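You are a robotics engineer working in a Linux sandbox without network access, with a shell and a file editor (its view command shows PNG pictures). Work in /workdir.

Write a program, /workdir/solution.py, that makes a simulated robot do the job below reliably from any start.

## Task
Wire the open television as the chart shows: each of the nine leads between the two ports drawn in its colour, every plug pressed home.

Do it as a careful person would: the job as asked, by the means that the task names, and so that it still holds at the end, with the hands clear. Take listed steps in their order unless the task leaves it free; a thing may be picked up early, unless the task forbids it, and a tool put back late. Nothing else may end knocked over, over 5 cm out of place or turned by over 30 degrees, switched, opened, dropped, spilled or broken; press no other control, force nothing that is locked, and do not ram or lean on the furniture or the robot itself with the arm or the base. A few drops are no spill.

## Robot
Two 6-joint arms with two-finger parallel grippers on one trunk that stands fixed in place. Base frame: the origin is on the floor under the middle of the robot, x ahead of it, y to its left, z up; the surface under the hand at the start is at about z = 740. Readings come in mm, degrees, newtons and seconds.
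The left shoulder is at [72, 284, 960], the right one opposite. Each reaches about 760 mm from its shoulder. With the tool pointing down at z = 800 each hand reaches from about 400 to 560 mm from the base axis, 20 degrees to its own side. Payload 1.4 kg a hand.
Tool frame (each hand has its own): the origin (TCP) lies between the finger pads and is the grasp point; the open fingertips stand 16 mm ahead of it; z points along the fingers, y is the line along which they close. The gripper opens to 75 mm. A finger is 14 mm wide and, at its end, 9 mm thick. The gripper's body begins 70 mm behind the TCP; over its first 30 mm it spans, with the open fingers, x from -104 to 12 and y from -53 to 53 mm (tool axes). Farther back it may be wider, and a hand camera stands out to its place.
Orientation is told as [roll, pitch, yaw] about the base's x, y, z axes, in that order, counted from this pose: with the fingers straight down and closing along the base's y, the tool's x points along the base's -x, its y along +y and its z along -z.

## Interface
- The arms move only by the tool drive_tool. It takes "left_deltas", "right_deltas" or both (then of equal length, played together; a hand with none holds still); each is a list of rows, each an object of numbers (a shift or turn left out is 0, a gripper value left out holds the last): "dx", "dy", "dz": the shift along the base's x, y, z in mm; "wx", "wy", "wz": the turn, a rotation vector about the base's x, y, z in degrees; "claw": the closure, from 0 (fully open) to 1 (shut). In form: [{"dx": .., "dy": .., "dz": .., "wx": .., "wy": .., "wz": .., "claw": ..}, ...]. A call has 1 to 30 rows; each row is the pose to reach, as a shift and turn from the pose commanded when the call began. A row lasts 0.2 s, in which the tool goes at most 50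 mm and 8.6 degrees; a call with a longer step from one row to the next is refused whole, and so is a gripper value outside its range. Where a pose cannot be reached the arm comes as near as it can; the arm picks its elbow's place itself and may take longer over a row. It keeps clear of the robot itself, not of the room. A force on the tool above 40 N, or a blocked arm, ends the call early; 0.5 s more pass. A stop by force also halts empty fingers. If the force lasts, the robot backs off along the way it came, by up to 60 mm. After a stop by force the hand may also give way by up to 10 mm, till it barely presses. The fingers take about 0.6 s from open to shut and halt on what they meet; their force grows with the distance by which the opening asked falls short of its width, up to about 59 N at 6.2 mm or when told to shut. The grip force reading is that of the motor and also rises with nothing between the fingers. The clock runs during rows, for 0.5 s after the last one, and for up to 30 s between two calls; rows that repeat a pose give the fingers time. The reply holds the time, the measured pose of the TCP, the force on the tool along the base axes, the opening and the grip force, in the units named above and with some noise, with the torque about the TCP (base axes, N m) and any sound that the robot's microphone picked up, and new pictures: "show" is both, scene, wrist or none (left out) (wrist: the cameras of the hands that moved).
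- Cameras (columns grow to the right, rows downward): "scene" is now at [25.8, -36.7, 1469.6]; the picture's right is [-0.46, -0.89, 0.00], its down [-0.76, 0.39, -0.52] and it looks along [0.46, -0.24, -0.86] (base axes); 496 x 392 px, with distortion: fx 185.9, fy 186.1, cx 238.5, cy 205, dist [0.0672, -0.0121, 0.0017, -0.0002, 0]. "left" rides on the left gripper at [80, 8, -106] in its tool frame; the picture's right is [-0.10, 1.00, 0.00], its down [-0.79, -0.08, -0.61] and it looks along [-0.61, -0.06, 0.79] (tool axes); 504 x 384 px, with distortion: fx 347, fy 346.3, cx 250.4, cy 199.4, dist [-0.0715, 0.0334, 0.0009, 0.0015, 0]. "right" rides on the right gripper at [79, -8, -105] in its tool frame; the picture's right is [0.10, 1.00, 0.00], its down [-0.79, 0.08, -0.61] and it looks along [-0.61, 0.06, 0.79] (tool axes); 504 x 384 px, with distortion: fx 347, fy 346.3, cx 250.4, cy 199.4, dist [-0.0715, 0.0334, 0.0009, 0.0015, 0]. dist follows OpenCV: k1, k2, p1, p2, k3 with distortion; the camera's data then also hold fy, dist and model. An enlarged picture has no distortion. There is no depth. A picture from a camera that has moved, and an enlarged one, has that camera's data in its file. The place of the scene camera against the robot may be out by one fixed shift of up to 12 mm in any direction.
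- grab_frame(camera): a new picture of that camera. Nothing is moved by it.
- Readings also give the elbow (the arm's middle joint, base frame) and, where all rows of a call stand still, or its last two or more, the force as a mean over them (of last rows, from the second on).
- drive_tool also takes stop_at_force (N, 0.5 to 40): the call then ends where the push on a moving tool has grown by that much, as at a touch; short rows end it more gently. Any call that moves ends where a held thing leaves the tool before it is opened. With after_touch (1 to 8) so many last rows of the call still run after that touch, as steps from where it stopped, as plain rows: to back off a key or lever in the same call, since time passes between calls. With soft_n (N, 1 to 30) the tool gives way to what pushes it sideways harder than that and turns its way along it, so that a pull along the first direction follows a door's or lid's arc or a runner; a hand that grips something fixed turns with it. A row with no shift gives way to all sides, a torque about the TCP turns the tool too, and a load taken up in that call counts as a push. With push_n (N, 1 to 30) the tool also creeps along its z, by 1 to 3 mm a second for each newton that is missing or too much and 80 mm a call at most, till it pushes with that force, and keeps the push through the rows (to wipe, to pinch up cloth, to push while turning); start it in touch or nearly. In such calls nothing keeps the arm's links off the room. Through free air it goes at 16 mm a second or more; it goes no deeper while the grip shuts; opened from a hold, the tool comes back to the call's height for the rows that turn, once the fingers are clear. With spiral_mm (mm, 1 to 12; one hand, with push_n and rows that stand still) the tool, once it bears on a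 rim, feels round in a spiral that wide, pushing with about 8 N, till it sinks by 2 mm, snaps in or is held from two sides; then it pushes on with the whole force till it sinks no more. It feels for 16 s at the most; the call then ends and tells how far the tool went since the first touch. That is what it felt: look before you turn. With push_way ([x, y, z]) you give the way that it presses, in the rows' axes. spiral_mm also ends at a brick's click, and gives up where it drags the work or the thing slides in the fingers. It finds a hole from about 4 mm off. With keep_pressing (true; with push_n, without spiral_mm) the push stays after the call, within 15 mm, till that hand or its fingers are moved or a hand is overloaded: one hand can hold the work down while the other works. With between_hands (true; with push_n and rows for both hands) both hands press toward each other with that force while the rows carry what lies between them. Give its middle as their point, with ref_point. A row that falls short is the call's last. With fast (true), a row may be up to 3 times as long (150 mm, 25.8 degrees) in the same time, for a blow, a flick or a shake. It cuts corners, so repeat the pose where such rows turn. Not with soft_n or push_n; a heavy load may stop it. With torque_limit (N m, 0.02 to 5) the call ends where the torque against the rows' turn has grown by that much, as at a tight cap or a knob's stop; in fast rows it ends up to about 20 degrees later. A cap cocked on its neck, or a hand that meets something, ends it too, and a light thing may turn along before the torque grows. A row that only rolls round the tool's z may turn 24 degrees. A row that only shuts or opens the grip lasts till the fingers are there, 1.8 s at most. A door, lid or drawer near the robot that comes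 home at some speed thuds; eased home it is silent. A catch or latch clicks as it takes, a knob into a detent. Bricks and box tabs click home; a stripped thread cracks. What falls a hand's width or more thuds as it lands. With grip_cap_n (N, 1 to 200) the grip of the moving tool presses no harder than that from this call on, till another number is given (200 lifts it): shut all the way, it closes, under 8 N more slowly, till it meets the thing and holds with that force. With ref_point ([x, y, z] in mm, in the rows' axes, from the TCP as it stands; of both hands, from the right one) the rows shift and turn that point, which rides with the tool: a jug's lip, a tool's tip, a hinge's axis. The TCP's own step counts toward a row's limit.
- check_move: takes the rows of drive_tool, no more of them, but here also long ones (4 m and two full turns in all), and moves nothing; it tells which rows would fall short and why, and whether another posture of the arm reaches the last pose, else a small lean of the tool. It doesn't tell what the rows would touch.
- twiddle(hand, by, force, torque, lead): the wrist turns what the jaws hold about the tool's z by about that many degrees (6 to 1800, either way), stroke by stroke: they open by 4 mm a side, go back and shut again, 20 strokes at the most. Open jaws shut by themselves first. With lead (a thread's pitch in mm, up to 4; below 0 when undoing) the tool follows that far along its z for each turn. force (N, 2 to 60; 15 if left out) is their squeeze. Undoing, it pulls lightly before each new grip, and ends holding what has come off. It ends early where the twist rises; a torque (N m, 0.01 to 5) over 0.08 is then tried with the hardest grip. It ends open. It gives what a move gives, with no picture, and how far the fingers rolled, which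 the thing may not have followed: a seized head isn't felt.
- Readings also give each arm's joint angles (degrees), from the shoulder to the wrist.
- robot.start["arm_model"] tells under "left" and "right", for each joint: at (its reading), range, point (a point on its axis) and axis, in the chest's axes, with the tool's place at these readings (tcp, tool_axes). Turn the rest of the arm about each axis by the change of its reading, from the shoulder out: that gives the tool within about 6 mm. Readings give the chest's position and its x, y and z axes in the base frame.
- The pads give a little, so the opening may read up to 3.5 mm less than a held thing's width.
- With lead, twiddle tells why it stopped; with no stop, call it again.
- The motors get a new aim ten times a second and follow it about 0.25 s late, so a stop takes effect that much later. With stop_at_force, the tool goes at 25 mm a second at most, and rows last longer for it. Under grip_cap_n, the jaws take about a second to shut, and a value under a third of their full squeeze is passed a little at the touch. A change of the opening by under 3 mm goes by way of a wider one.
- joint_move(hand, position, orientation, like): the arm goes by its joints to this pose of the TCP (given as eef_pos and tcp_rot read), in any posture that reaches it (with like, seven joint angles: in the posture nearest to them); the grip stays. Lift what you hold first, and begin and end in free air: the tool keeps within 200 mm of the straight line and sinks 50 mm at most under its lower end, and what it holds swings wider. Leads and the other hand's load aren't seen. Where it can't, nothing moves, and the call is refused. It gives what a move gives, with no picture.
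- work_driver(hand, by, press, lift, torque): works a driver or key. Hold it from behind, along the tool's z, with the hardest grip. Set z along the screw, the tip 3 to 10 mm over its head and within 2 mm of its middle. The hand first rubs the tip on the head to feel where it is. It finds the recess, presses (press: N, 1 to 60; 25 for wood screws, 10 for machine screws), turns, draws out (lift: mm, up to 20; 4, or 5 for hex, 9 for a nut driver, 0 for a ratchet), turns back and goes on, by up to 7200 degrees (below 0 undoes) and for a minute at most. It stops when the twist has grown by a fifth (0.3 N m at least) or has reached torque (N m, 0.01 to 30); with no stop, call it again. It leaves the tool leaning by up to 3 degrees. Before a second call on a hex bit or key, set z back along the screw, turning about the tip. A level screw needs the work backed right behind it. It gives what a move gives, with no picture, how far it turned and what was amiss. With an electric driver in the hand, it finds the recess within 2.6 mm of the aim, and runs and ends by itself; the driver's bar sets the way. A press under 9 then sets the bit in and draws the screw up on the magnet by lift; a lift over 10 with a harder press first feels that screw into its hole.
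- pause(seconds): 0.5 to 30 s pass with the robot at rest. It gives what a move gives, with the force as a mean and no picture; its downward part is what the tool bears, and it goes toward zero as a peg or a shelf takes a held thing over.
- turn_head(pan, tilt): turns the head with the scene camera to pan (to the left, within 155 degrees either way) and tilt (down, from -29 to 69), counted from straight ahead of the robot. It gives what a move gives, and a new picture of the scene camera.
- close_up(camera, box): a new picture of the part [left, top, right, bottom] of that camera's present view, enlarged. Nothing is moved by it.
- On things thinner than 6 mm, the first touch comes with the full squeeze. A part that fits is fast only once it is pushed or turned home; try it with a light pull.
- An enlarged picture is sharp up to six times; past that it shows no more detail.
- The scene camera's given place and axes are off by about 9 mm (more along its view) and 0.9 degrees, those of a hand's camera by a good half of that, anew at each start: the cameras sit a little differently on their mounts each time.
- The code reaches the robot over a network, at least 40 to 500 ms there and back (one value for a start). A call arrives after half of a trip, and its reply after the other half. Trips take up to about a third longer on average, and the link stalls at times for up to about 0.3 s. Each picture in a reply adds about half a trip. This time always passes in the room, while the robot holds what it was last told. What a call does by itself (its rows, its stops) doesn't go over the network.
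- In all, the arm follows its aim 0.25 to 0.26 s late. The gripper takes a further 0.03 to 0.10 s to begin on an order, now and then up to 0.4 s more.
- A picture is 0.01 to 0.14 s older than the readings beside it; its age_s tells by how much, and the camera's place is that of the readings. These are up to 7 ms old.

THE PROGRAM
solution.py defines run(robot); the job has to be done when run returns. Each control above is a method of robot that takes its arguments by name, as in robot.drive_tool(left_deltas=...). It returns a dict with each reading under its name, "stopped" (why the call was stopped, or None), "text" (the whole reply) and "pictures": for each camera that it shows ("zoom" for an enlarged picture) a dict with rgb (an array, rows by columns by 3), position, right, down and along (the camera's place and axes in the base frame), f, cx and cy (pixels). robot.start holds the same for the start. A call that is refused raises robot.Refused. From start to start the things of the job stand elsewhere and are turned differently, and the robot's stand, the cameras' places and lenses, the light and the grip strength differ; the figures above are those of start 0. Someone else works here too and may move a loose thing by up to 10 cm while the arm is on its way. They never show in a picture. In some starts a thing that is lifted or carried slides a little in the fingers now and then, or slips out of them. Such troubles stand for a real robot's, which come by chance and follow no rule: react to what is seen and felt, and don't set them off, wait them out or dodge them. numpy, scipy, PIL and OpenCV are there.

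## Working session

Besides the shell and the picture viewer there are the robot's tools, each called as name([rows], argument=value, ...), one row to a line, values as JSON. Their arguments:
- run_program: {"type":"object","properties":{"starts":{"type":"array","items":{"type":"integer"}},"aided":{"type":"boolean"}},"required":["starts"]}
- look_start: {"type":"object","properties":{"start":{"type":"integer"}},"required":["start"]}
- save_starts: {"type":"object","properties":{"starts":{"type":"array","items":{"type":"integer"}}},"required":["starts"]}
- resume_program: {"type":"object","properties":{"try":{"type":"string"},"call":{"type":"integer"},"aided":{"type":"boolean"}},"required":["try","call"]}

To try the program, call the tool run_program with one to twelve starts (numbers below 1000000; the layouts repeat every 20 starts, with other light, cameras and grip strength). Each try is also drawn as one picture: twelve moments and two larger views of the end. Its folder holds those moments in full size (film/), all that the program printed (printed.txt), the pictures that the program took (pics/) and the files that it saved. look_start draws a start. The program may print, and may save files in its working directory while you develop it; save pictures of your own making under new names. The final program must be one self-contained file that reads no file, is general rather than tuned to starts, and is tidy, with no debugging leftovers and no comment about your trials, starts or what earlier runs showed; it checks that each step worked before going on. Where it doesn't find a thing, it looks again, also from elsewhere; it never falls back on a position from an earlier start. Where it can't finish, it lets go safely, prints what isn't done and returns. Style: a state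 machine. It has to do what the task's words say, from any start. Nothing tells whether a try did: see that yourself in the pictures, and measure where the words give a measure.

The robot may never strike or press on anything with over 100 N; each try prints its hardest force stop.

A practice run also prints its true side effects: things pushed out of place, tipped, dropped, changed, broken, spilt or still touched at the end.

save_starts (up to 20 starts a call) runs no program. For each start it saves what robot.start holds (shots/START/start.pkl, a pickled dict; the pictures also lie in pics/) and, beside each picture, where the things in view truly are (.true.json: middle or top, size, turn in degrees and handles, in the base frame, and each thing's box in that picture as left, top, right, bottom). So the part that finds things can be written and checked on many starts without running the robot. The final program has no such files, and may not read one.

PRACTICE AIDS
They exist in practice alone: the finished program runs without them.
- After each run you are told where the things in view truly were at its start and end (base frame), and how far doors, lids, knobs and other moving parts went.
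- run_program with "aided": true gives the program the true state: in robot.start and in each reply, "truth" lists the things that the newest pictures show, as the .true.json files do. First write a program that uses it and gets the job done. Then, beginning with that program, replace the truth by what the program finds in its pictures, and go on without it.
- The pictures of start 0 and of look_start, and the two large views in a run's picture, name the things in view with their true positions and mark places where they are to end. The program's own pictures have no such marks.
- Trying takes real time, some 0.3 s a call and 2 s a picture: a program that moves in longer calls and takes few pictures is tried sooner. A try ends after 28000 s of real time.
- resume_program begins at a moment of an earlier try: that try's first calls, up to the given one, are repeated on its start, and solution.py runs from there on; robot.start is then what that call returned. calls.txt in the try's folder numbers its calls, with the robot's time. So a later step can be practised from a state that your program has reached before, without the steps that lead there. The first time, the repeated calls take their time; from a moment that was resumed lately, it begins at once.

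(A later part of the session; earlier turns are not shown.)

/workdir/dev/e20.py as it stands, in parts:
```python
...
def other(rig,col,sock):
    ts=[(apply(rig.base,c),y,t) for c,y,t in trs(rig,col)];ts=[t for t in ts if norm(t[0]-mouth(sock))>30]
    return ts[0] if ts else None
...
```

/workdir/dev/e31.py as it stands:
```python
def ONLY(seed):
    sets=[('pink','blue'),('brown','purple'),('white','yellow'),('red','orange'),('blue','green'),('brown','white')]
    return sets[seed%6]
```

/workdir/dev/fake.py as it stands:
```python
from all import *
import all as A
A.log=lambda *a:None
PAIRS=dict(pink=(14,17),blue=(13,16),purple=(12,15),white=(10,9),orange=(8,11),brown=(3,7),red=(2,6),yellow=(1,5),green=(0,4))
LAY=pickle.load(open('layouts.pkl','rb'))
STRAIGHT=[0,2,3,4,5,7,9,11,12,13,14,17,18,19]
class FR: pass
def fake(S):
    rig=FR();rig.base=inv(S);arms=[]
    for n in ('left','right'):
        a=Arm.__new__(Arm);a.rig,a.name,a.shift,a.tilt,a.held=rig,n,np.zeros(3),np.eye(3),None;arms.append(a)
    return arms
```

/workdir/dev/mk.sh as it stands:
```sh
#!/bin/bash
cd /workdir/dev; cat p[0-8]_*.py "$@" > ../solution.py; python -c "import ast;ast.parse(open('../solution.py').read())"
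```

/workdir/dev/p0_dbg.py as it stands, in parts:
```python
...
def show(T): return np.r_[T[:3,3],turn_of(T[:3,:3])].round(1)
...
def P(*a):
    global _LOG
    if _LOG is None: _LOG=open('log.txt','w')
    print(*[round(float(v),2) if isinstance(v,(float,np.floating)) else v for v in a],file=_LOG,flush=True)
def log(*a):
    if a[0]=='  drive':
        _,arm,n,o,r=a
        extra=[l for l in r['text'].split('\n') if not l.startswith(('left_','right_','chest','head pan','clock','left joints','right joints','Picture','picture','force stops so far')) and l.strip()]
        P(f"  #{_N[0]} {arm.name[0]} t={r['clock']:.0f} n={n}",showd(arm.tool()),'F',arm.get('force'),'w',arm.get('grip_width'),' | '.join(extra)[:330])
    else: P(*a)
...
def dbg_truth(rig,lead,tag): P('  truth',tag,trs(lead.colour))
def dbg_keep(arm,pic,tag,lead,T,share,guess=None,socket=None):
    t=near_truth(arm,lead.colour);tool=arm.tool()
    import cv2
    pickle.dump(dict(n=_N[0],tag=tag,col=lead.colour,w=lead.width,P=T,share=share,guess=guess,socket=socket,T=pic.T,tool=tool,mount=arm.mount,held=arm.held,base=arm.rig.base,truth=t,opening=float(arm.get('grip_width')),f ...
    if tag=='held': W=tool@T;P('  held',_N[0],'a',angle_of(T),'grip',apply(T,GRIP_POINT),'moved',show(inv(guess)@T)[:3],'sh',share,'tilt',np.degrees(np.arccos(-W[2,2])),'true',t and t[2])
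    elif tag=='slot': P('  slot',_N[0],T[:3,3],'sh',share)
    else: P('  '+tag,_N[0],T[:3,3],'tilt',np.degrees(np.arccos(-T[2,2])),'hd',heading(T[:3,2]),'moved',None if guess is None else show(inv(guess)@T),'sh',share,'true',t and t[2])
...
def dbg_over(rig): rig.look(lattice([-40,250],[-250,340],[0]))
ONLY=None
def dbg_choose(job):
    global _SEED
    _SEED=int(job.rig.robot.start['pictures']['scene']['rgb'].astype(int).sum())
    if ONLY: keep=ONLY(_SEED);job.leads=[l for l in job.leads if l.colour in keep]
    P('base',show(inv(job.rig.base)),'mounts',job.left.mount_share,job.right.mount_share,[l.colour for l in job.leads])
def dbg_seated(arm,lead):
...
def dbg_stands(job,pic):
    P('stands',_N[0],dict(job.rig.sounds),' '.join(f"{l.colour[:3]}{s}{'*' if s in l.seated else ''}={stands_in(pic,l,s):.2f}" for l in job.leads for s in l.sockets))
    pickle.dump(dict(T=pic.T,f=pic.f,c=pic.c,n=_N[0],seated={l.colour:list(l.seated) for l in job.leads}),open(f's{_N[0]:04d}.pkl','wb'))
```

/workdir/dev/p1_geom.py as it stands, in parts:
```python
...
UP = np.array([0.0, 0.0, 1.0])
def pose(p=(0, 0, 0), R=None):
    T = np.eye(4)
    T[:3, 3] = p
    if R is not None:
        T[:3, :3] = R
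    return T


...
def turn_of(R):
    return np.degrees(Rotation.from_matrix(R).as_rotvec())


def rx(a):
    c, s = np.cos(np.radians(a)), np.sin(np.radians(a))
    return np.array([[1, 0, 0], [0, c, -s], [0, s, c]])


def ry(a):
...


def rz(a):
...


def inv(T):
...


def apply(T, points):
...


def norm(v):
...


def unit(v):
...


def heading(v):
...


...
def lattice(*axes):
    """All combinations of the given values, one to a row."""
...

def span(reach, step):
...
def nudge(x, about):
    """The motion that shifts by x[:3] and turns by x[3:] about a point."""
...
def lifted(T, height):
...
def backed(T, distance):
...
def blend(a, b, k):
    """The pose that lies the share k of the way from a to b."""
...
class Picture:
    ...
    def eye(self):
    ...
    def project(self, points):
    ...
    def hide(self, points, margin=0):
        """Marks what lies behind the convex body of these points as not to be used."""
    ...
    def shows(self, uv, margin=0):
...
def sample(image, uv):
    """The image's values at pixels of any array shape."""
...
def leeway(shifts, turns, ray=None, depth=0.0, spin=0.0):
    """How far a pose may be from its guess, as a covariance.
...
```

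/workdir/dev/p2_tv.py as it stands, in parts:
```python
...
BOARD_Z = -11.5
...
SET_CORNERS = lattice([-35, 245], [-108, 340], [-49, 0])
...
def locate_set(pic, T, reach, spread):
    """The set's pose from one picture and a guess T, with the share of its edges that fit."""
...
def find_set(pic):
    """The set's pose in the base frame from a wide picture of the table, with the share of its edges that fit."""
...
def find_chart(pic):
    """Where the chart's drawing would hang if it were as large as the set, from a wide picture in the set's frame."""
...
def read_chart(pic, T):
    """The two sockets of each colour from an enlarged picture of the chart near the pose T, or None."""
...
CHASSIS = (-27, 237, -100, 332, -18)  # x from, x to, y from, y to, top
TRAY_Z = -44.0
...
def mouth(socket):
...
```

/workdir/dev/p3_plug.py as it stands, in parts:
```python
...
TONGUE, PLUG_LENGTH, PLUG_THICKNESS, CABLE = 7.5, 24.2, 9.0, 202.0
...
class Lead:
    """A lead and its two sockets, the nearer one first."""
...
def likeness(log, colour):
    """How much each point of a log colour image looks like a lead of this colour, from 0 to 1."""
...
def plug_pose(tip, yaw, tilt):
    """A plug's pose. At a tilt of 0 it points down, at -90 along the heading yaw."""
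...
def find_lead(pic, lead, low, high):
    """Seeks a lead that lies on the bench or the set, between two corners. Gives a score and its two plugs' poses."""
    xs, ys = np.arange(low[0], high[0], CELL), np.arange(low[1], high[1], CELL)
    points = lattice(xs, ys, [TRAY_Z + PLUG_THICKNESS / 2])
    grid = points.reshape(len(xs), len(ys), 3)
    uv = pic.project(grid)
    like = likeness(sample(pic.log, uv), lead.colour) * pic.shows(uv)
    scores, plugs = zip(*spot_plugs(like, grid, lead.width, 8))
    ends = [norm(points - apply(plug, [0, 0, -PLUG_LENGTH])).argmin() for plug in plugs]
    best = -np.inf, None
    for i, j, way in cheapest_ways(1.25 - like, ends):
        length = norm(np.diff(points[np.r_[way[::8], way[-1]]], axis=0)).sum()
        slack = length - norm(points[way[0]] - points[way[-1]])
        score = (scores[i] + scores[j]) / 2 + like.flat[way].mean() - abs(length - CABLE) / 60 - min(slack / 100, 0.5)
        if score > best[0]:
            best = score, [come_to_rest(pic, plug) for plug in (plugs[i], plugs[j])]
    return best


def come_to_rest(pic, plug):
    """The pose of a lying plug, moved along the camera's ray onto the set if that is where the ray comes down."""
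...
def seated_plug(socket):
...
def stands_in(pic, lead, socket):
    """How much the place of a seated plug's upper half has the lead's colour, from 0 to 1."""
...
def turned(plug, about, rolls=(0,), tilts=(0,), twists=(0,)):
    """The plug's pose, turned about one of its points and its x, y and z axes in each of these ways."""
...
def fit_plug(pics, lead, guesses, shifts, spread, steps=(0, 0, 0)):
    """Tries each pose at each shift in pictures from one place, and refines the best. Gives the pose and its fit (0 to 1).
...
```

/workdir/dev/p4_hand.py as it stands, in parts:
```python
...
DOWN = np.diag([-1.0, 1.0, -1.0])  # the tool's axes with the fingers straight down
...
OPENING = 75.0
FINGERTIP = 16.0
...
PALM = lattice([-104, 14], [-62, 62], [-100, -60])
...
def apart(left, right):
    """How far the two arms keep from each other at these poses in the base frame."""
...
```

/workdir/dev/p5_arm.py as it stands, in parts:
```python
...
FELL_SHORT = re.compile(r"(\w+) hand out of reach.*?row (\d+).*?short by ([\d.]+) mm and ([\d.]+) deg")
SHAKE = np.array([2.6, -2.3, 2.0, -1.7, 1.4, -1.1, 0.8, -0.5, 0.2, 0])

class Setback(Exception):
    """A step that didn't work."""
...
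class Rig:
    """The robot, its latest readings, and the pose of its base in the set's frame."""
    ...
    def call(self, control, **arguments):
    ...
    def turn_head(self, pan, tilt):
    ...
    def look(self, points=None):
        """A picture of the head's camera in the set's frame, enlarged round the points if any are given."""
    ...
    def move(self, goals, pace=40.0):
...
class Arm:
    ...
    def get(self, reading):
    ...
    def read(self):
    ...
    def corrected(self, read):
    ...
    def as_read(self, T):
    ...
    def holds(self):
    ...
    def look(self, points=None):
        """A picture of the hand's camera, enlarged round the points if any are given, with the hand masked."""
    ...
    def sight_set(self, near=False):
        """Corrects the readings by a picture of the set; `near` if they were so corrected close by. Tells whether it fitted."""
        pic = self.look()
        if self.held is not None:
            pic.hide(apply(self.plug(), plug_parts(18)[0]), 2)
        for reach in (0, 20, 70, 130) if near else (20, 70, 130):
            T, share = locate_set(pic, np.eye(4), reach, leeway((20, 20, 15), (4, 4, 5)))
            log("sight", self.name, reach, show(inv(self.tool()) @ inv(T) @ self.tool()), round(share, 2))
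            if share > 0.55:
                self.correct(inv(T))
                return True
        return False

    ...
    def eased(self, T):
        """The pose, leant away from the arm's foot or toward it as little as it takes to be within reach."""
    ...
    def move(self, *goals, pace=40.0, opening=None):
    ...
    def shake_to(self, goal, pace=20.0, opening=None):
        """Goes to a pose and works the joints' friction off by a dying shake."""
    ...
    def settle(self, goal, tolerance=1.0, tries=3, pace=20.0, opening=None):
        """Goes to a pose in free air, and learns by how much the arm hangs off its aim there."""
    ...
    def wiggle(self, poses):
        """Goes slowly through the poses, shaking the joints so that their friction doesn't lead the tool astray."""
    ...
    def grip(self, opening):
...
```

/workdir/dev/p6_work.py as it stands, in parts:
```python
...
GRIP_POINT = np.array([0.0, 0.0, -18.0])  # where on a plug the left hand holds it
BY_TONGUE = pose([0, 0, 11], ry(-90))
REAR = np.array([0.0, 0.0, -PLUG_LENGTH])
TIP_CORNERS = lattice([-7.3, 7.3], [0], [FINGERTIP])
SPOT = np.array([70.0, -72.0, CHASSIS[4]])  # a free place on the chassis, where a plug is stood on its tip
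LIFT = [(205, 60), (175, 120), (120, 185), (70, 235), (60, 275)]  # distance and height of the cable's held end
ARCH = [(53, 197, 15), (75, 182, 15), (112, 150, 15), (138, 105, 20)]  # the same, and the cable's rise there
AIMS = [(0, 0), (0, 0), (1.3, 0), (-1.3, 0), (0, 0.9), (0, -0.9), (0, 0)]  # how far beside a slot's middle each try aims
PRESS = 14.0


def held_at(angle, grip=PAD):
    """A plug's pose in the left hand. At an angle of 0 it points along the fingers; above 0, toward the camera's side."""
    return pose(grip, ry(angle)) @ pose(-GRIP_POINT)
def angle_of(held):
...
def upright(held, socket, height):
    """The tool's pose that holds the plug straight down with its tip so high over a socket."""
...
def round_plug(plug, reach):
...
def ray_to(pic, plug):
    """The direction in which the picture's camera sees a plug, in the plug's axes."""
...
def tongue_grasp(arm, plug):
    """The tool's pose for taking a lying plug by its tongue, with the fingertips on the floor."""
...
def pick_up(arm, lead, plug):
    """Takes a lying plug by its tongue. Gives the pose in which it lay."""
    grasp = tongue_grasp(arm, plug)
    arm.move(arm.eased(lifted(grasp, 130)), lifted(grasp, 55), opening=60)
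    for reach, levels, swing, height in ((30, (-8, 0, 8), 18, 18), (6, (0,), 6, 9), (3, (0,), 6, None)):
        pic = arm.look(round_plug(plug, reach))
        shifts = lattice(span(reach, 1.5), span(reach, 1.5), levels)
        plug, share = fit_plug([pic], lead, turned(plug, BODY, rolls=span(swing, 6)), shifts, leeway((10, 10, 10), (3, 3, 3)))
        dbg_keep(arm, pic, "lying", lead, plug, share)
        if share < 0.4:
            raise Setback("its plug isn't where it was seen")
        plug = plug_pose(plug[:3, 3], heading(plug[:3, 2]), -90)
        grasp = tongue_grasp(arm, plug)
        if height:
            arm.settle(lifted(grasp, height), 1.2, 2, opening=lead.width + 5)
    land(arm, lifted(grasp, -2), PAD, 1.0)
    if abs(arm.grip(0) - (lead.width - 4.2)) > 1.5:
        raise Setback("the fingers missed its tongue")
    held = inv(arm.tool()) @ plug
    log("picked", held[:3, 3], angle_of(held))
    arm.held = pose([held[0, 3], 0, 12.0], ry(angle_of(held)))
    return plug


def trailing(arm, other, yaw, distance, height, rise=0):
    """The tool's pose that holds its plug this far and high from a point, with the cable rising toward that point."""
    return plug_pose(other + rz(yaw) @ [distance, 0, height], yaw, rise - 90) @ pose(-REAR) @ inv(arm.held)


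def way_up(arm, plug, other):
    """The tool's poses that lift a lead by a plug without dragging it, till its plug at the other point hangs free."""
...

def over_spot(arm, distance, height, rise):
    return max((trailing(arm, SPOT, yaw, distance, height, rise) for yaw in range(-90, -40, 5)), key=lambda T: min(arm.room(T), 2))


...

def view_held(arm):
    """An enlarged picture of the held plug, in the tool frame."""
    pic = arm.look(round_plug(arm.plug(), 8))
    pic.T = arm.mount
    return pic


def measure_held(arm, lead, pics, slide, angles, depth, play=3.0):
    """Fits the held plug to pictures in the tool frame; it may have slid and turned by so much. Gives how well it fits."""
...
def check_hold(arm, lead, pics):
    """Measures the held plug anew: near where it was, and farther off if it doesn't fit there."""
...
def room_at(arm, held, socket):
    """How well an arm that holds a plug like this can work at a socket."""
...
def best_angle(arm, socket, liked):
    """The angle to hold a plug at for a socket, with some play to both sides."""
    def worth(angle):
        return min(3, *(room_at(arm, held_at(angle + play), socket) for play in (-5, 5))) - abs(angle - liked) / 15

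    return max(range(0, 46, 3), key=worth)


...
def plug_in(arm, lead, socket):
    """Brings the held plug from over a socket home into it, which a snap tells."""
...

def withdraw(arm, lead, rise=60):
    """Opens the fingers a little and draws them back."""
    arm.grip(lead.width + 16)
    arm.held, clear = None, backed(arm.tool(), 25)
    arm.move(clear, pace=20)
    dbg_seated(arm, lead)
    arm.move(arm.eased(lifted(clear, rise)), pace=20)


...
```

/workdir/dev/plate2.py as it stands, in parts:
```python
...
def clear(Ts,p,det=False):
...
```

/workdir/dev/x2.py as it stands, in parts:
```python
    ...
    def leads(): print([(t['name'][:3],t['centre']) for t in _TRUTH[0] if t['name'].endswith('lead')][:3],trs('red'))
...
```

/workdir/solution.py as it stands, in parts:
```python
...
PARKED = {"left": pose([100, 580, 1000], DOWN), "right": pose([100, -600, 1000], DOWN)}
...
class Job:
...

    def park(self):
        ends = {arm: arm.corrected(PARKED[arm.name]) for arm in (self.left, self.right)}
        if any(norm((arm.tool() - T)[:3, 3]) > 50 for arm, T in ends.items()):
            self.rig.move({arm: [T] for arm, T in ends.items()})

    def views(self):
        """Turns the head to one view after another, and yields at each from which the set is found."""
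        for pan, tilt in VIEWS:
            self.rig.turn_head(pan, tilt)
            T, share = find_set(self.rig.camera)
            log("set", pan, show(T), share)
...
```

```bash
cd /workdir/dev; python - <<'EOF'
import re
def sub(f,a,b,n=1):
    s=open(f).read();assert a in s,(f,a);open(f,'w').write(s.replace(a,b,n))
# ---- p3
sub('p3_plug.py','''    """Seeks a lead that lies on the bench or the set, between two corners. Gives a score and its two plugs' poses."""''',
'''    """Seeks a lying lead between two corners. Gives a score and, for both ends, a score and the plug's pose."""''')
sub('p3_plug.py','''[come_to_rest(pic, plug) for plug in (plugs[i], plugs[j])]''','''[(scores[k], come_to_rest(pic, plugs[k])) for k in (i, j)]''')
# ---- p5
sub('p5_arm.py','''            log("sight", self.name, reach, show(inv(self.tool()) @ inv(T) @ self.tool()), round(share, 2))
            if share > 0.55:
''','''            step = (inv(T) @ self.tool() - self.tool())[:3, 3]
            log("sight", self.name, reach, show(inv(self.tool()) @ inv(T) @ self.tool()), round(share, 2))
            if share > 0.7 or share > 0.55 and (norm(step) < 15 if near else abs(step[2]) < 30):
''')
sub('p5_arm.py','''SHAKE = np''','''PARKED = {"left": [100, 580, 1000], "right": [100, -600, 1000]}
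SHAKE = np''')
s=open('p5_arm.py').read()
s+='''
    def park(self):
        """Goes to the side, where the arm is in the way neither of the other nor of the head's camera."""
        if norm(self.get("eef_pos") - PARKED[self.name]) > 50:
            try:
                self.move(self.corrected(pose(PARKED[self.name], DOWN)))
            except Setback:
                self.rig.call("joint_move", hand=self.name, position=PARKED[self.name], orientation=[0, 0, 0])
                self.aim = self.read()
'''
open('p5_arm.py','w').write(s)
# ---- p6
f='p6_work.py'
sub(f,'''SPOT = np.array([70.0, -72.0, CHASSIS[4]])  # a free place on the chassis, where a plug is stood on its tip
''','''SPOTS = np.array([(76, -72, CHASSIS[4]), (78, -28, BOARD_Z)])  # free places on the set, where a plug is stood on its tip
''')
sub(f,'''(112, 150, 15), (138, 105, 20)]  # the same, and the cable's rise there
''','''(112, 150, 18), (138, 95, 30)]  # the same, and the cable's rise there
TAUT = (155, 60)  # the same, while its other end is plugged in
APPROACH = [(50, 24, 5), (22, 5, 2), (8, 3, 1), (0, 3, 1)]  # at what distance a plug is looked for, how wide and how deep
''')
sub(f,'((30, (-8, 0, 8), 18, 18),','((36, (-8, 0, 8), 18, 18),')
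sub(f,'''def trailing(arm, other, yaw, distance, height, rise=0):
    """The tool's pose that holds its plug this far and high from a point, with the cable rising toward that point."""
    return plug_pose(other + rz(yaw) @ [distance, 0, height], yaw, rise - 90) @ pose(-REAR) @ inv(arm.held)
''','''def trailing(arm, other, yaw, distance, height, rise=0, swing=0):
    """The tool's pose that holds its plug this far and high from a point, with the cable rising toward that point."""
    return plug_pose(other + rz(yaw) @ [distance, 0, height], yaw + swing, rise - 90) @ pose(-REAR) @ inv(arm.held)
''')
s=open(f).read()
a=s.index('def over_spot(');b=s.index('def view_held(')
s=s[:a]+'''def spot_for(lead):
    """Where a lead's plug is stood: a white one doesn't show well on the bare chassis."""
    return SPOTS[int(lead.colour == "white")]


def over_spot(arm, spot, distance, height, rise):
    return max((trailing(arm, spot, yaw, distance, height, rise) for yaw in range(-90, -40, 5)), key=lambda T: min(arm.room(T), 2))


def stand_plug(arm, lead):
    """Lowers the hanging plug onto its spot and bends the cable aside in an arch, so that it stands on its tip."""
    spot = spot_for(lead)
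    arm.move(arm.eased(over_spot(arm, spot, 53, 260, 15)), pace=25)
    arm.sight_set()
    measure_held(arm, lead, [view_held(arm)], 2, span(40, 8), 1.0)
    arm.settle(over_spot(arm, spot, 53, 225, 15), 2, 2)
    arm.move(*[over_spot(arm, spot, *step) for step in ARCH], pace=10)


def fit_standing(pic, lead, plug, reach, floor):
    """Fits a plug that stands on its tip on a floor, turned any way, within a reach of the pose given."""
    sways = (span(10, 10), span(30, 10), span(30, 15)) if reach > 10 else ([0], span(10, 10), span(12, 12))
    shifts = lattice(span(reach, reach / 13), span(reach, reach / 13), [0])
    spread = leeway((6, 6, 6), (4, 5, 6), ray_to(pic, plug), 1.0)
    found, share = fit_plug([pic], lead, turned(plug, np.zeros(3), *sways), shifts, spread, (4, 4, 6))
    ray = found[:3, 3] - pic.eye
    return pose(ray * (floor + 0.3 - found[2, 3]) / ray[2]) @ found, share


def fit_fixed(pic, lead, plug, reach, depth):
    """Fits a plug that is held turned in a known way, within a reach and a depth of the pose given."""
    levels = span(2 * depth, 10)
    shifts = lattice(span(reach, reach / 13), span(reach, reach / 13), levels) @ pic.T[:3, :3].T
    return fit_plug([pic], lead, [plug], shifts, leeway((6, 6, 6), (0.5, 0.5, 0.5), ray_to(pic, plug), depth, 4))


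def sight_plug(arm, lead, plug, hold, stage, floor=None):
    """Goes to a stage of the approach that ends with a plug at the pose `hold` in the tool. Gives the plug's pose as seen."""
    distance, reach, depth = stage
    goal = backed(plug @ inv(hold), distance)
    if arm.room(goal) < -5:
        raise Setback("its plug is out of reach")
    arm.settle(goal, 1.5 if distance else 1.0, 2, 20 if distance else 5, opening=lead.width + 22)
    pic = arm.look(round_plug(plug, reach))
    found, share = fit_fixed(pic, lead, plug, reach, depth) if floor is None else fit_standing(pic, lead, plug, reach, floor)
    dbg_keep(arm, pic, "close", lead, found, share, plug)
    if share < (0.35 if floor is None else 0.42):
        raise Setback("its plug isn't where it should be")
    return found


def right_plug(left, right, lead, plug, angle):
    """Looks at the standing plug and rights it by its cable, till the left hand can take it. Gives its pose."""
    for again in (True, True, False):
        plug = sight_plug(left, lead, plug, held_at(angle), APPROACH[0], spot_for(lead)[2])
        wrong = np.degrees(np.arctan2(plug[1, 2], -plug[2, 2])) - min(-15, angle - 17)
        log("   wrong", wrong)
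        if not again or abs(wrong) < 11:
            return plug
        pull = np.clip(-wrong / 0.85, -25, 25)
        right.move(pose(pull * unit((right.plug() - plug)[:3, 3] * [1, 1, 0])) @ right.tool(), pace=8)
        plug = nudge(np.array([0, 0, 0, 0.85 * pull, 0, 0]), plug[:3, 3]) @ plug


def take_body(arm, lead, plug, angle, stages, floor=None):
    for stage in stages:
        plug = sight_plug(arm, lead, plug, held_at(angle), stage, floor)
    held = inv(arm.tool()) @ plug
    if abs(arm.grip(0) - (lead.width - 1.4)) > 1.2:
        raise Setback("the fingers missed its plug")
    arm.held = held_at(angle_of(held), apply(held, GRIP_POINT) * [1, 0, 1])


def take_tongue(arm, lead, plug):
    for stage in APPROACH:
        plug = sight_plug(arm, lead, plug, BY_TONGUE, stage)
    held = inv(arm.tool()) @ plug
    if abs(arm.grip(0) - (lead.width - 3.5)) > 2.5:
        raise Setback("the fingers missed its tongue")
    arm.held = pose(held[:3, 3] * [1, 0, 1], ry(angle_of(held)))


'''+s[b:]
s=s.replace('return max(range(0, 46, 3), key=worth)','return max(range(-15, 46, 3), key=worth)')
a=s.index('def withdraw(')
s=s[:a]+'''def withdraw(arm, rise):
    """Opens the fingers a little, draws them back and lifts them."""
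    arm.grip(min(arm.get("grip_width") + 17, OPENING))
    arm.held, clear = None, backed(arm.tool(), 25)
    arm.move(clear, arm.eased(lifted(clear, rise)), pace=20)


def let_go(arm):
    """Takes the load off a seated plug and lets go of it."""
    arm.wiggle([blend(arm.corrected(arm.aim), lifted(arm.tool(), -1), k) for k in (0.4, 0.7, 1, 1, 1)])
    withdraw(arm, 100)


def beside(left, right, T, bearing):
    """The right tool's pose that keeps the cable taut from the left one's plug at the pose T.

    bearing: the heading from that plug, the cable's rise at the right hand, and its swing to the side.
    """
    return trailing(right, apply(T @ left.held, REAR) * [1, 1, 0], bearing[0], *TAUT, *bearing[1:])


def best_bearing(left, right, T, liked):
    """The bearing near the liked one at which the right hand has room beside the left one at the pose T."""
    choices = lattice(range(-115, -30, 15), range(0, 41, 10), range(-30, 31, 15))
    costs, best = abs(choices - liked) @ [0.03, 0.06, 0.04], (-np.inf, None)
    for cost, bearing in sorted(zip(costs, choices), key=lambda item: item[0]):
        if 4 - cost < best[0]:
            break
        tool = beside(left, right, T, bearing)
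        room = min(4, right.room(tool), (apart(left.as_read(T), right.as_read(tool)) - 45) / 3, (FAR_SIDE - apply(tool, PALM)[:, 0].max()) / 5)
        if room - cost > best[0]:
            best = room - cost, bearing
    log("bearing", best[1], best[0])
    return best[1]


def ways_to(left, right, socket):
    """Both tools' poses that carry a lead over the others, till the left hand's plug is over a socket."""
    start = lifted(left.tool(), CARRY_HEIGHT - left.plug()[2, 3])
    way = [left.eased(blend(start, upright(left.held, socket, CARRY_HEIGHT), k)) for k in np.linspace(0, 1, 4)]
    first = np.array([heading(right.plug()[:3, 2]), 20, 0])
    last = best_bearing(left, right, upright(left.held, socket, 0), np.array([-70, 20, 0]))
    bearings = [best_bearing(left, right, T, liked) for T, liked in zip(way, np.linspace(first, last, 4))] + [last]
    way.append(upright(left.held, socket, 25))
    return {left: way, right: [beside(left, right, T, bearing) for T, bearing in zip(way, bearings)]}


def meeting(left, right, anchor, holds, attempt):
    """The pose at which the hands pass a plug, within a cable's reach of a point; another one at each attempt.

    holds: the plug's pose in the left and in the right hand.
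    """
    liked = np.array([-60 + 15 * (0, -1, 1)[attempt % 3], -25, 0, 0, 100 + 25 * (attempt % 2), 80])
    choices = lattice(range(-90, 0, 15), range(-55, -10, 10), range(-30, 31, 15), range(-45, 46, 15), [100, 125, 150], [80, 110])
    costs, best = abs(choices - liked) @ [0.025, 0.05, 0.1, 0.06, 0.03, 0.03], (-np.inf, None)
    for cost, (yaw, tilt, roll, twist, distance, height) in sorted(zip(costs, choices), key=lambda item: item[0]):
        if 7 - cost < best[0]:
            break
        plug = pose(anchor + rz(yaw) @ [distance, 0, height], rz(yaw) @ rx(roll) @ ry(tilt) @ rz(twist) @ DOWN)
        tools = [plug @ inv(hold) for hold in holds]
        room = min(7, right.room(tools[1]))
        if room - cost > best[0]:
            room = min(room, left.room(tools[0]), left.room(backed(tools[0], 50)), right.room(backed(tools[1], 50)) + 3)
            if room - cost > best[0]:
                best = room - cost, plug
                dbg_note((yaw, tilt, roll, twist, distance, height, room))
    log("meeting", dbg_note())
    return best[1]


def cable_offset(arm, lead, place):
    """How far to the left of a place, and along its x axis, the hand's camera sees a lead's cable lie."""
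    pic, across = arm.look(), span(60, 1)
    uv = pic.project(apply(place, lattice(span(30, 1), across, [0]))).reshape(-1, len(across), 2)
    profile = (likeness(sample(pic.log, uv), lead.colour) * pic.shows(uv)).mean(0)
    log("cable", across[profile.argmax()], profile.max())
    if profile.max() < 0.25:
        raise Setback("the hand doesn't see the leads on the tray")
    return across[profile.argmax()]


def drag(arm, place, distance):
    """Sets the shut fingers down on the tray at a place and slides it along that place's x axis."""
    arm.settle(place @ pose((FINGERTIP + 15) * UP, DOWN), 2, 1, opening=0)
    for _ in range(4):
        sag = (arm.read() - arm.aim)[2, 3]
        if sag > DRAG_SAG - 2:
            break
        arm.shake_to(lifted(arm.corrected(arm.aim), sag - DRAG_SAG - (12 if sag < 3 else 0)), 5)
    goal = arm.tool()[:3, 3] + distance * place[:3, 0]
    for _ in range(6):
        missing = (goal - arm.tool()[:3, 3]) @ place[:3, 0]
        log("   drag", missing, (arm.read() - arm.aim)[:3, 3], arm.get("force"))
        if missing * np.sign(distance) < 3:
            break
        arm.move(pose(missing * place[:3, 0]) @ arm.corrected(arm.aim), pace=8)
    arm.move(lifted(arm.tool(), -4), lifted(arm.tool(), 10), pace=8)
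    arm.move(arm.eased(lifted(arm.tool(), 130)))
'''
s=s.replace('''PRESS = 14.0
''','''PRESS = 14.0
CARRY_HEIGHT = 90.0
FAR_SIDE = 310.0  # the hands keep on this side of the chart
DRAG_SAG = 12.0  # so far below the tray the fingers aim to slide it
''')
open(f,'w').write(s)
EOF
cat >> p0_dbg.py <<'EOF'
_NOTE=[None]
def dbg_note(x=None):
    if x is not None: _NOTE[0]=np.array(x)
    return _NOTE[0]
EOF
python - <<'EOF'
s=open('/workdir/dev/p0_dbg.py').read()
s=s.replace("if ONLY: keep=ONLY(_SEED);job.leads=[l for l in job.leads if l.colour in keep]","if ONLY:\n        for l in job.leads: l.setbacks=0 if l.colour in ONLY(_SEED) else 99")
s=s.replace("[l.colour for l in job.leads])","[l.colour for l in job.leads if not l.setbacks])")
open('/workdir/dev/p0_dbg.py','w').write(s)
EOF
cat > p7_job.py <<'EOF'


# ---------------------------------------------------------------- the job

VIEWS = [(0, 60), (-20, 52), (20, 52)]  # the head's pan and tilt
TRAY = np.array([(-130, -600, TRAY_Z), (340, -90, TRAY_Z)])  # corners between which the tray may stand
BENCH = np.array([(-160, -680, TRAY_Z), (400, 340, TRAY_Z)])
TRAY_PULL = 46.0
PATIENCE = 3  # so many setbacks with one lead, and the others come first
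GIVE_UP = 6


class Job:
    """The state machine. Each state is a method that gives the next one; a setback leads to `recover`."""

    def __init__(self, robot):
        self.rig = Rig(robot)
        self.left, self.right = self.rig.left, self.rig.right
        self.leads, self.lead = [], None
        self.setbacks, self.failed = 0, None  # of the states that concern no single lead
        self.pops = 0  # so many of the pops heard are known to be of a certain plug
        self.tray, self.drawn, self.lay = TRAY.copy(), 0.0, {}
        self.on_tray = self.plugs = self.way_up = None

    def run(self):
        state = self.survey
        while state is not None:
            log("STATE", state.__name__, self.lead and self.lead.colour, self.rig.reply["clock"])
            pops = self.rig.sounds["pop"]
            try:
                following = state()
            except Setback as setback:
                log("SETBACK", state.__name__, setback)
                dbg_over(self.rig)
                following = self.after(state, setback)
            if following and self.rig.sounds["pop"] > pops and self.half_wired():
                log("SETBACK", state.__name__, "pop")
                dbg_over(self.rig)
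                self.lead.seated.clear()
                self.pops += 1
                following = self.after(state, "its plug came out again")
            state = following
        self.report()

    def half_wired(self):
        return self.lead is not None and len(self.lead.seated) == 1 and (self.left.holds() or self.right.holds())

    def after(self, state, setback):
        """Counts a setback, and gives the state to go on with."""
        owner = self.lead or self
        owner.setbacks += 1
        if state != self.recover:
            self.failed = state
        if owner.setbacks > GIVE_UP + 2:
            print(f"Stopping: {setback}.")
            return None
        return self.recover

    def report(self):
        for lead in self.leads:
            if len(lead.seated) < 2:
                print(f"Not done: the {lead.colour} lead has {len(lead.seated)} of its 2 plugs in.")
        if not self.leads:
            print("Not done: no lead is wired.")
        elif all(len(lead.seated) == 2 for lead in self.leads):
            print("All leads are wired.")

    # ------------------------------------------------------------ looking

    def views(self):
        """Parks the arms, turns the head to one view after another, and yields at each from which the set is found."""
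        self.right.park()
        self.left.park()
        for pan, tilt in VIEWS:
            self.rig.turn_head(pan, tilt)
            T, share = find_set(self.rig.camera)
            log("set", pan, show(T), share)
            if share > 0.4:
                self.rig.base = inv(T)
                yield

    def look_at(self, corners):
        """An enlarged picture of a part of the bench, without the set if that part lies beside it."""
        pic = self.rig.look(lattice(*zip(*corners)))
        if corners[1, 1] < 0:
            pic.hide(SET_CORNERS)
        return pic

    def far_plugs(self):
        """The poses of the far plugs of the leads that lie on the tray."""
        for _ in self.views():
            pic, plugs = self.look_at(TRAY), {}
            for lead in self.leads:
                score, ends = find_lead(pic, lead, *self.tray)
                near, far = sorted((plug[:3, 3] for _, plug in ends), key=lambda tip: tip[0])
                log("   far", lead.colour, score, far, near)
                if score > 1.0:
                    plugs[lead] = pose(far, rz(heading(far - near)))
            if len(plugs) > len(self.leads) / 2:
                return plugs
        raise Setback("the leads aren't to be seen")

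    def aim_right_hand(self):
        """Corrects the right hand's readings by a look at the set."""
        arm = self.right
        arm.move(arm.eased(pose([100, -150, 200], DOWN)), arm.eased(pose([80, -70, 150], DOWN)), opening=70)
        if not arm.sight_set():
            arm.move(arm.eased(pose([110, -10, 190], DOWN)))
            arm.sight_set()

    # ------------------------------------------------------------ before and after the wiring

    def survey(self):
        """Finds the set and reads the chart."""
        if not self.setbacks:
            self.left.move(pose([300, 250, 1000], DOWN))
        for _ in self.views():
            chart = find_chart(self.rig.look())
            pairs = read_chart(self.rig.look(apply(chart, SET_CORNERS * 1.2)), chart)
            if pairs:
                self.leads = [Lead(colour, sockets) for colour, sockets in pairs.items()]
                self.leads.sort(key=lambda lead: -mouth(lead.sockets[0]) @ [0.7, 1, 0])
                dbg_choose(self)
                return self.draw_tray
        raise Setback("the set or its chart isn't to be seen")

    def draw_tray(self):
        """Draws the tray nearer, so that the hand that takes the leads keeps clear of what stands behind it."""
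        arm, plugs = self.right, self.far_plugs()
        self.lay = self.lay or plugs
        self.tray[1, 0] = max(plug[0, 3] for plug in plugs.values()) + 25
        self.drawn = np.median([(inv(plugs[lead]) @ self.lay[lead])[0, 3] for lead in plugs if lead in self.lay])
        log("drawn", self.drawn)
        dbg_tray(self)
        if self.drawn > TRAY_PULL - 8 or self.setbacks > PATIENCE:
            return self.choose
        self.setbacks += self.on_tray is not None
        middle = np.mean([plug[:3, 3] for plug in plugs.values()], 0)
        lead = min((lead for lead in plugs if lead.colour != "white"), key=lambda lead: norm(plugs[lead][:3, 3] - middle))
        pitch = min(norm((plugs[other] - plugs[lead])[:3, 3]) for other in plugs if other is not lead)
        place = plugs[lead] @ pose([-90, 0, -PLUG_THICKNESS / 2])
        self.aim_right_hand()
        arm.move(*[arm.eased(place @ pose(height * UP, DOWN)) for height in (150, 75)])
        aside = cable_offset(arm, lead, place) + np.sign(apply(inv(place), middle)[1]) * pitch / 2
        drag(arm, place @ pose([0, aside, 0]), self.drawn - TRAY_PULL)
        self.on_tray = place @ pose([self.drawn - TRAY_PULL, aside, 0])
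        return self.draw_tray

    def return_tray(self):
        """Slides the tray back."""
        arm = self.right
        if self.drawn > 20 and self.on_tray is not None and all(len(lead.seated) == 2 or dbg_skip(lead) for lead in self.leads):
            self.aim_right_hand()
            arm.move(arm.eased(self.on_tray @ pose(150 * UP, DOWN)))
            distance, self.drawn = self.drawn - 8, 0.0
            drag(arm, self.on_tray, distance)
        arm.park()
        dbg_over(self.rig)

    # ------------------------------------------------------------ one lead

    def choose(self):
        """Checks which plugs stand in their ports, and takes on the next lead."""
        for _ in self.views():
            pic = self.rig.look(SET_CORNERS)
            pic.T = inv(locate_set(pic, np.eye(4), 0, leeway((5, 5, 4), (1, 1, 2)))[0]) @ pic.T
            dbg_stands(self, pic)
            seen = [(stands_in(pic, lead, socket), lead, socket) for lead in self.leads for socket in lead.seated]
            for rank, (share, lead, socket) in enumerate(sorted(seen, key=lambda item: item[0])):
                if share < (0.85 if rank < self.rig.sounds["pop"] - self.pops else 0.2):
                    log("SETBACK", "out", lead.colour, socket, share)
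                    lead.seated.remove(socket)
            self.pops = self.rig.sounds["pop"]
            break
        waiting = [lead for lead in self.leads if len(lead.seated) < 2 and lead.setbacks < GIVE_UP]
        self.lead = min(waiting, key=lambda lead: lead.setbacks // PATIENCE, default=None)
        if self.lead is None:
            return self.return_tray
        return self.unplug if self.lead.seated else self.find

    def find(self):
        """Finds the lead, and the plug of it that the right hand reaches best."""
        arm = self.right
        for _ in self.views():
            for corners, enough in ((self.tray, 1.0), (BENCH, 1.4)):
                score, ends = find_lead(self.look_at(corners), self.lead, *corners)
                log("found", round(score, 2), [np.r_[own, plug[:3, 3], heading(plug[:3, 2])] for own, plug in ends])
                ends.sort(key=lambda end: (end[0] < 0.6, -arm.room(tongue_grasp(arm, end[1]))))
                if score > enough and ends[0][0] >= 0.6:
                    self.plugs = [plug for _, plug in ends]
                    return self.pick
        raise Setback("it isn't to be seen")

    def pick(self):
        """The right hand takes one plug by its tongue and lifts the lead."""
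        arm, (plug, other) = self.right, self.plugs
        self.aim_right_hand()
        length = plug[:3, 3] - other[:3, 3]
        if norm(length) > CABLE + 35 or norm(length) > CABLE - 20 and unit(length) @ plug[:3, 2] > 0.85:
            plug = plug_pose(plug[:3, 3], heading(length), -90)
        plug = pick_up(arm, self.lead, plug)
        self.way_up = [arm.tool(), *way_up(arm, plug, plug[:3, 3] - length)]
        arm.move(*self.way_up[1:], pace=25)
        return self.stand

    def stand(self):
        stand_plug(self.right, self.lead)
        dbg_truth(self.rig, self.lead, "standing")
        return self.take

    def come_over(self, goal):
        """Brings the open left hand from high above to 55 mm behind a pose, and corrects it by looks at the set."""
        arm = self.left
        arm.move(arm.eased(pose([40, 200, 200], DOWN)), arm.eased(pose([30, 110, 130]) @ goal), opening=50)
        seen = arm.sight_set()
        arm.move(arm.eased(lifted(backed(goal, 55), 50)), backed(goal, 55), pace=25)
        if not arm.sight_set(near=seen) and not seen:
            raise Setback("the left hand doesn't see the set")

    def take(self):
        """The left hand takes the standing plug by its body."""
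        left, lead, spot = self.left, self.lead, spot_for(self.lead)
        plug, angle = plug_pose(spot - [10, -3, 0], -90, -12), best_angle(left, lead.sockets[0], 18)
        log("angle", angle)
        self.come_over(plug @ inv(held_at(angle)))
        take_body(left, lead, right_plug(left, self.right, lead, plug, angle), angle, APPROACH[1:], spot[2])
        return self.carry

    def carry(self):
        """Both hands carry the lead to its first port."""
        left, right, lead = self.left, self.right, self.lead
        views = [view_held(left)]
        self.rig.move({arm: [lifted(arm.tool(), height)] for arm, height in ((left, 35), (right, 15))}, 15)
        check_hold(left, lead, [*views, view_held(left)])
        if room_at(left, left.held, lead.sockets[0]) < -2:
            raise Setback("its plug sits badly in the hand")
        self.rig.move(ways_to(left, right, lead.sockets[0]), 20)
        return self.insert

    def insert(self):
        """The left hand presses its plug home and lets go."""
        arm, lead = self.left, self.lead
        socket = lead.sockets[len(lead.seated)]
        views = [view_held(arm)]
        for height in (17, 10):
            arm.settle(upright(arm.held, socket, height), 2, 1)
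            arm.sight_set(near=height < 15)
        check_hold(arm, lead, [*views, view_held(arm)])
        plug_in(arm, lead, socket)
        lead.seated.append(socket)
        log("SEATED", lead.colour, socket)
        let_go(arm)
        return self.hand_over if len(lead.seated) == 1 else self.choose

    def hand_over(self):
        """The left hand takes hold of the plug that the right hand has kept."""
        left, right, lead = self.left, self.right, self.lead
        hold = held_at(best_angle(left, lead.sockets[1], 25))
        measure_held(right, lead, [view_held(right)], 2, span(24, 8), 1.0)
        plug = meeting(left, right, mouth(lead.sockets[0]), (hold, right.held), lead.setbacks)
        left.move(left.eased(lifted(backed(plug @ inv(hold), 100), 20)), opening=60)
        right.move(plug @ inv(right.held), pace=15)
        right.settle(plug @ inv(right.held), 3, 1)
        right.sight_set()
        take_body(left, lead, right.plug(), angle_of(hold), APPROACH)
        check_hold(left, lead, [view_held(left)])
        return self.carry_on

    def carry_on(self):
        """The right hand lets go, and the left one carries the plug to the lead's second port."""
        left, right = self.left, self.right
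        right.grip(40)
        right.held = None
        right.move(backed(right.tool(), 30), right.eased(lifted(backed(right.tool(), 90), 30)), pace=15)
        right.park()
        end = upright(left.held, self.lead.sockets[1], 25)
        left.move(*[left.eased(blend(left.tool(), lifted(end, 45), k)) for k in (0.5, 1)], end, pace=20)
        return self.insert

    # ------------------------------------------------------------ after a setback

    def recover(self):
        """Draws back each hand that holds nothing, and goes on from what is still held."""
        left, right, lead = self.left, self.right, self.lead
        for arm in (left, right):
            if not arm.holds():
                arm.held = None
                if apply(self.rig.base, arm.get("eef_pos"))[2] < 150:
                    withdraw(arm, 120)
        if lead is None:
            return self.failed
        if lead.setbacks >= GIVE_UP:
            return self.give_up
        return self.resume if right.holds() else self.give if left.holds() else self.choose

    def resume(self):
        """Goes on with the lead in the right hand alone."""
        left, right = self.left, self.right
        if left.holds():
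            withdraw(left, 100)
        if self.lead.seated:
            return self.hand_over
        left.park()
        right.move(right.eased(lifted(right.tool(), 290 - right.tool()[2, 3])), pace=20)
        return self.stand

    def unplug(self):
        """Pulls out the one seated plug of a lead whose other plug was lost, to begin anew."""
        arm, lead = self.left, self.lead
        socket = lead.seated[0]
        angle = best_angle(arm, socket, 18)
        self.come_over(upright(held_at(angle), socket, -TONGUE))
        take_body(arm, lead, seated_plug(socket), angle, APPROACH)
        lead.seated.clear()
        self.pops += 1
        arm.move(lifted(arm.tool(), 40), pace=4)
        return self.give

    def give(self):
        """Passes the left hand's plug to the right hand."""
        left, right, lead = self.left, self.right, self.lead
        anchor = mouth(lead.seated[0]) if lead.seated else np.array([60, 40, 140])
        left.move(left.eased(lifted(left.tool(), anchor[2] + 80 - left.plug()[2, 3])), pace=20)
        check_hold(left, lead, [view_held(left)])
        plug = meeting(left, right, anchor, (left.held, BY_TONGUE), lead.setbacks)
        left.settle(plug @ inv(left.held), 2, 1)
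        right.move(right.eased(pose([100, -260, 220], DOWN)), right.eased(backed(plug @ inv(BY_TONGUE), 90)), opening=60)
        right.sight_set()
        take_tongue(right, lead, left.plug())
        return self.resume

    def give_up(self):
        """Lays the lead down, where it lay if it can, and lets go of it."""
        left, right, lead = self.left, self.right, self.lead
        if left.holds():
            withdraw(left, 120)
        if right.holds():
            if not lead.seated and self.way_up:
                right.move(right.eased(lifted(right.tool(), 290 - right.tool()[2, 3])), *self.way_up[::-1], pace=20)
            withdraw(right, 120)
        return self.choose


def run(robot):
    Job(robot).run()
EOF
cat >> p0_dbg.py <<'EOF'
def dbg_skip(lead): return lead.setbacks>=99
def dbg_tray(job): P('  tray truth',[(t['name'][:3],t['centre'],t['yaw']) for t in _TRUTH[0] if t['name'].endswith('lead')][:3])
EOF
cat > c1.py <<'EOF'
from fake import *
import time
# offline: reach along way_up after the pull, arch, carry
order=['pink','brown','white','blue','red','purple','yellow','orange','green']
tray=['yellow','blue','brown','green','white','pink','purple','red','orange']
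class A2(Arm):
    def tool(s): return s.T
for s in STRAIGHT:
    S,Y=LAY[s];L,R=fake(S);L.__class__=R.__class__=A2;out=[]
    for c in order:
        lead=Lead(c,PAIRS[c]);Yt=inv(S)@Y;k=tray.index(c)
        tip=apply(Yt,[125-46,-35*k,0]);tip[2]=TRAY_Z+4.5;yaw=heading(Yt[:3,0]);plug=plug_pose(tip,yaw,-90);other=tip-rz(yaw)@[250,0,0]
        G=tongue_grasp(R,plug);R.T=G;R.held=inv(G)@plug
        r0=min(R.room(T) for T in [G]+way_up(R,plug,other));e0=max(abs(turn_of((T@R.held)[:3,:3]@plug[:3,:3].T)[1]) for T in way_up(R,plug,other))
        spot=spot_for(lead);r1=min(R.room(over_spot(R,spot,*st)) for st in ARCH);R.T=over_spot(R,spot,*ARCH[-1])
        a=best_angle(L,lead.sockets[0],18);L.held=held_at(a);P_=plug_pose(spot-[10,-3,0],-90,min(-15,a-17));L.T=P_@inv(L.held)
        r2=min(L.room(L.T),L.room(backed(L.T,55)));ap=min(apart(L.as_read(T),R.as_read(R.T)) for T in (L.T,backed(L.T,55),lifted(backed(L.T,55),50)))
        L.T=lifted(L.T,35);R.T=lifted(R.T,15);t=time.time();w=ways_to(L,R,lead.sockets[0]);t=time.time()-t
        r3=min(L.room(T) for T in w[L]);r4=min(R.room(T) for T in w[R]);ap2=min(apart(L.as_read(a_),R.as_read(b_)) for a_,b_ in zip(w[L],w[R]))
        b=heading((w[R][-1]@R.held)[:3,2])
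        out.append([r0,e0,r1,a,r2,ap,r3,r4,ap2,b,room_at(L,L.held,lead.sockets[0]),t])
    out=np.array(out);print(s,'min',out.min(0).round(0),'max e',out[:,1].max().round(),'a',out[:,3].astype(int),'b',out[:,9].round().astype(int))
EOF
python c1.py
```

```text
0 min [  4.   8.  13.  -3.  37.  47.  13.   6.  56. -85.   6.   0.] max e 10.0 a [18 -3 18 18 12 18  9 18  0] b [-70 -55 -70 -85 -70 -85 -70 -70 -70]
2 min [  4.   7.  11.  12.  43.  69.  13.   4.  57. -85.  10.   0.] max e 10.0 a [18 15 18 18 15 27 12 18 15] b [-70 -70 -85 -85 -70 -85 -70 -70 -70]
3 min [  4.   9.   3.   3.  42.  48.  13.   4.  54. -85.   7.   0.] max e 10.0 a [18  3 18 18 15 18 12 18  6] b [-70 -55 -70 -85 -70 -85 -70 -70 -70]
4 min [  3.   7.  14.  -6.  33.  47.  12.   5.  57. -85.   6.   0.] max e 10.0 a [18 -6 18 18 12 18  6 15  0] b [-70 -55 -70 -85 -70 -85 -70 -70 -70]
5 min [  3.   8.  12.  -3.  38.  48.  12.   4.  56. -85.   7.   0.] max e 10.0 a [18 -3 18 18 12 18  9 18  3] b [-70 -70 -70 -85 -70 -85 -70 -70 -70]
7 min [  3.   6.  12.  -3.  35.  48.  11.   4.  57. -85.   5.   0.] max e 10.0 a [18 -3 18 18  6 18  6 18 -3] b [-70 -70 -70 -85 -70 -85 -70 -70 -70]
9 min [  3.   8.   5. -12.  18.  47.   9.   6.  54. -85.   6.   0.] max e 15.0 a [ 18 -12  15  18   3  18   0   6   3] b [-70 -55 -70 -85 -70 -85 -70 -70 -70]
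11 min [  4.   8.  11.   6.  36.  55.   9.   5.  56. -85.   9.   0.] max e 10.0 a [18 15 18 18 12 21  9 18  6] b [-70 -55 -70 -85 -70 -85 -70 -70 -70]
12 min [  3.   8.   3.   6.  44.  55.  16.   4.  54. -85.   7.   0.] max e 10.0 a [18  9 18 18 15 18 12 18  6] b [-70 -55 -70 -85 -70 -85 -70 -70 -70]
13 min [  3.   8.   2.  -6.  14.  47.  10.  -0.  54. -85.   8.   0.] max e 15.0 a [18 -6 18 18  6 18  0  6 -3] b [-70 -55 -70 -85 -55 -85 -70 -70 -70]
14 min [  3.   7.   3. -15.  35.  51.  10.   4.  54. -85.   7.   0.] max e 15.0 a [ 18 -15  18  18   9  18  12  18   6] b [-70 -55 -70 -85 -70 -85 -70 -70 -70]
17 min [  3.   7.   8. -15.  39.  48.   8.   8.  54. -85.   7.   0.] max e 15.0 a [ 18 -15  18  18   6  18   9  18   3] b [-70 -55 -70 -85 -70 -85 -70 -70 -70]
18 min [  3.   8.   5. -15.  39.  51.  12.   4.  54. -85.   8.   0.] max e 15.0 a [ 18 -15  18  18   9  18  12  18   6] b [-70 -55 -70 -85 -70 -85 -70 -70 -70]
19 min [  3.   7.   2.  -6.  33.  48.  10.   1.  54. -85.   7.   0.] max e 15.0 a [18 -6 18 18 -3 18 12 18  9] b [-70 -55 -70 -85 -55 -85 -70 -70 -70]
```

```bash
cd /workdir/dev; ./mk.sh e31.py; python -m pyflakes ../solution.py 2>/dev/null | head
```

```text
(no output)
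```

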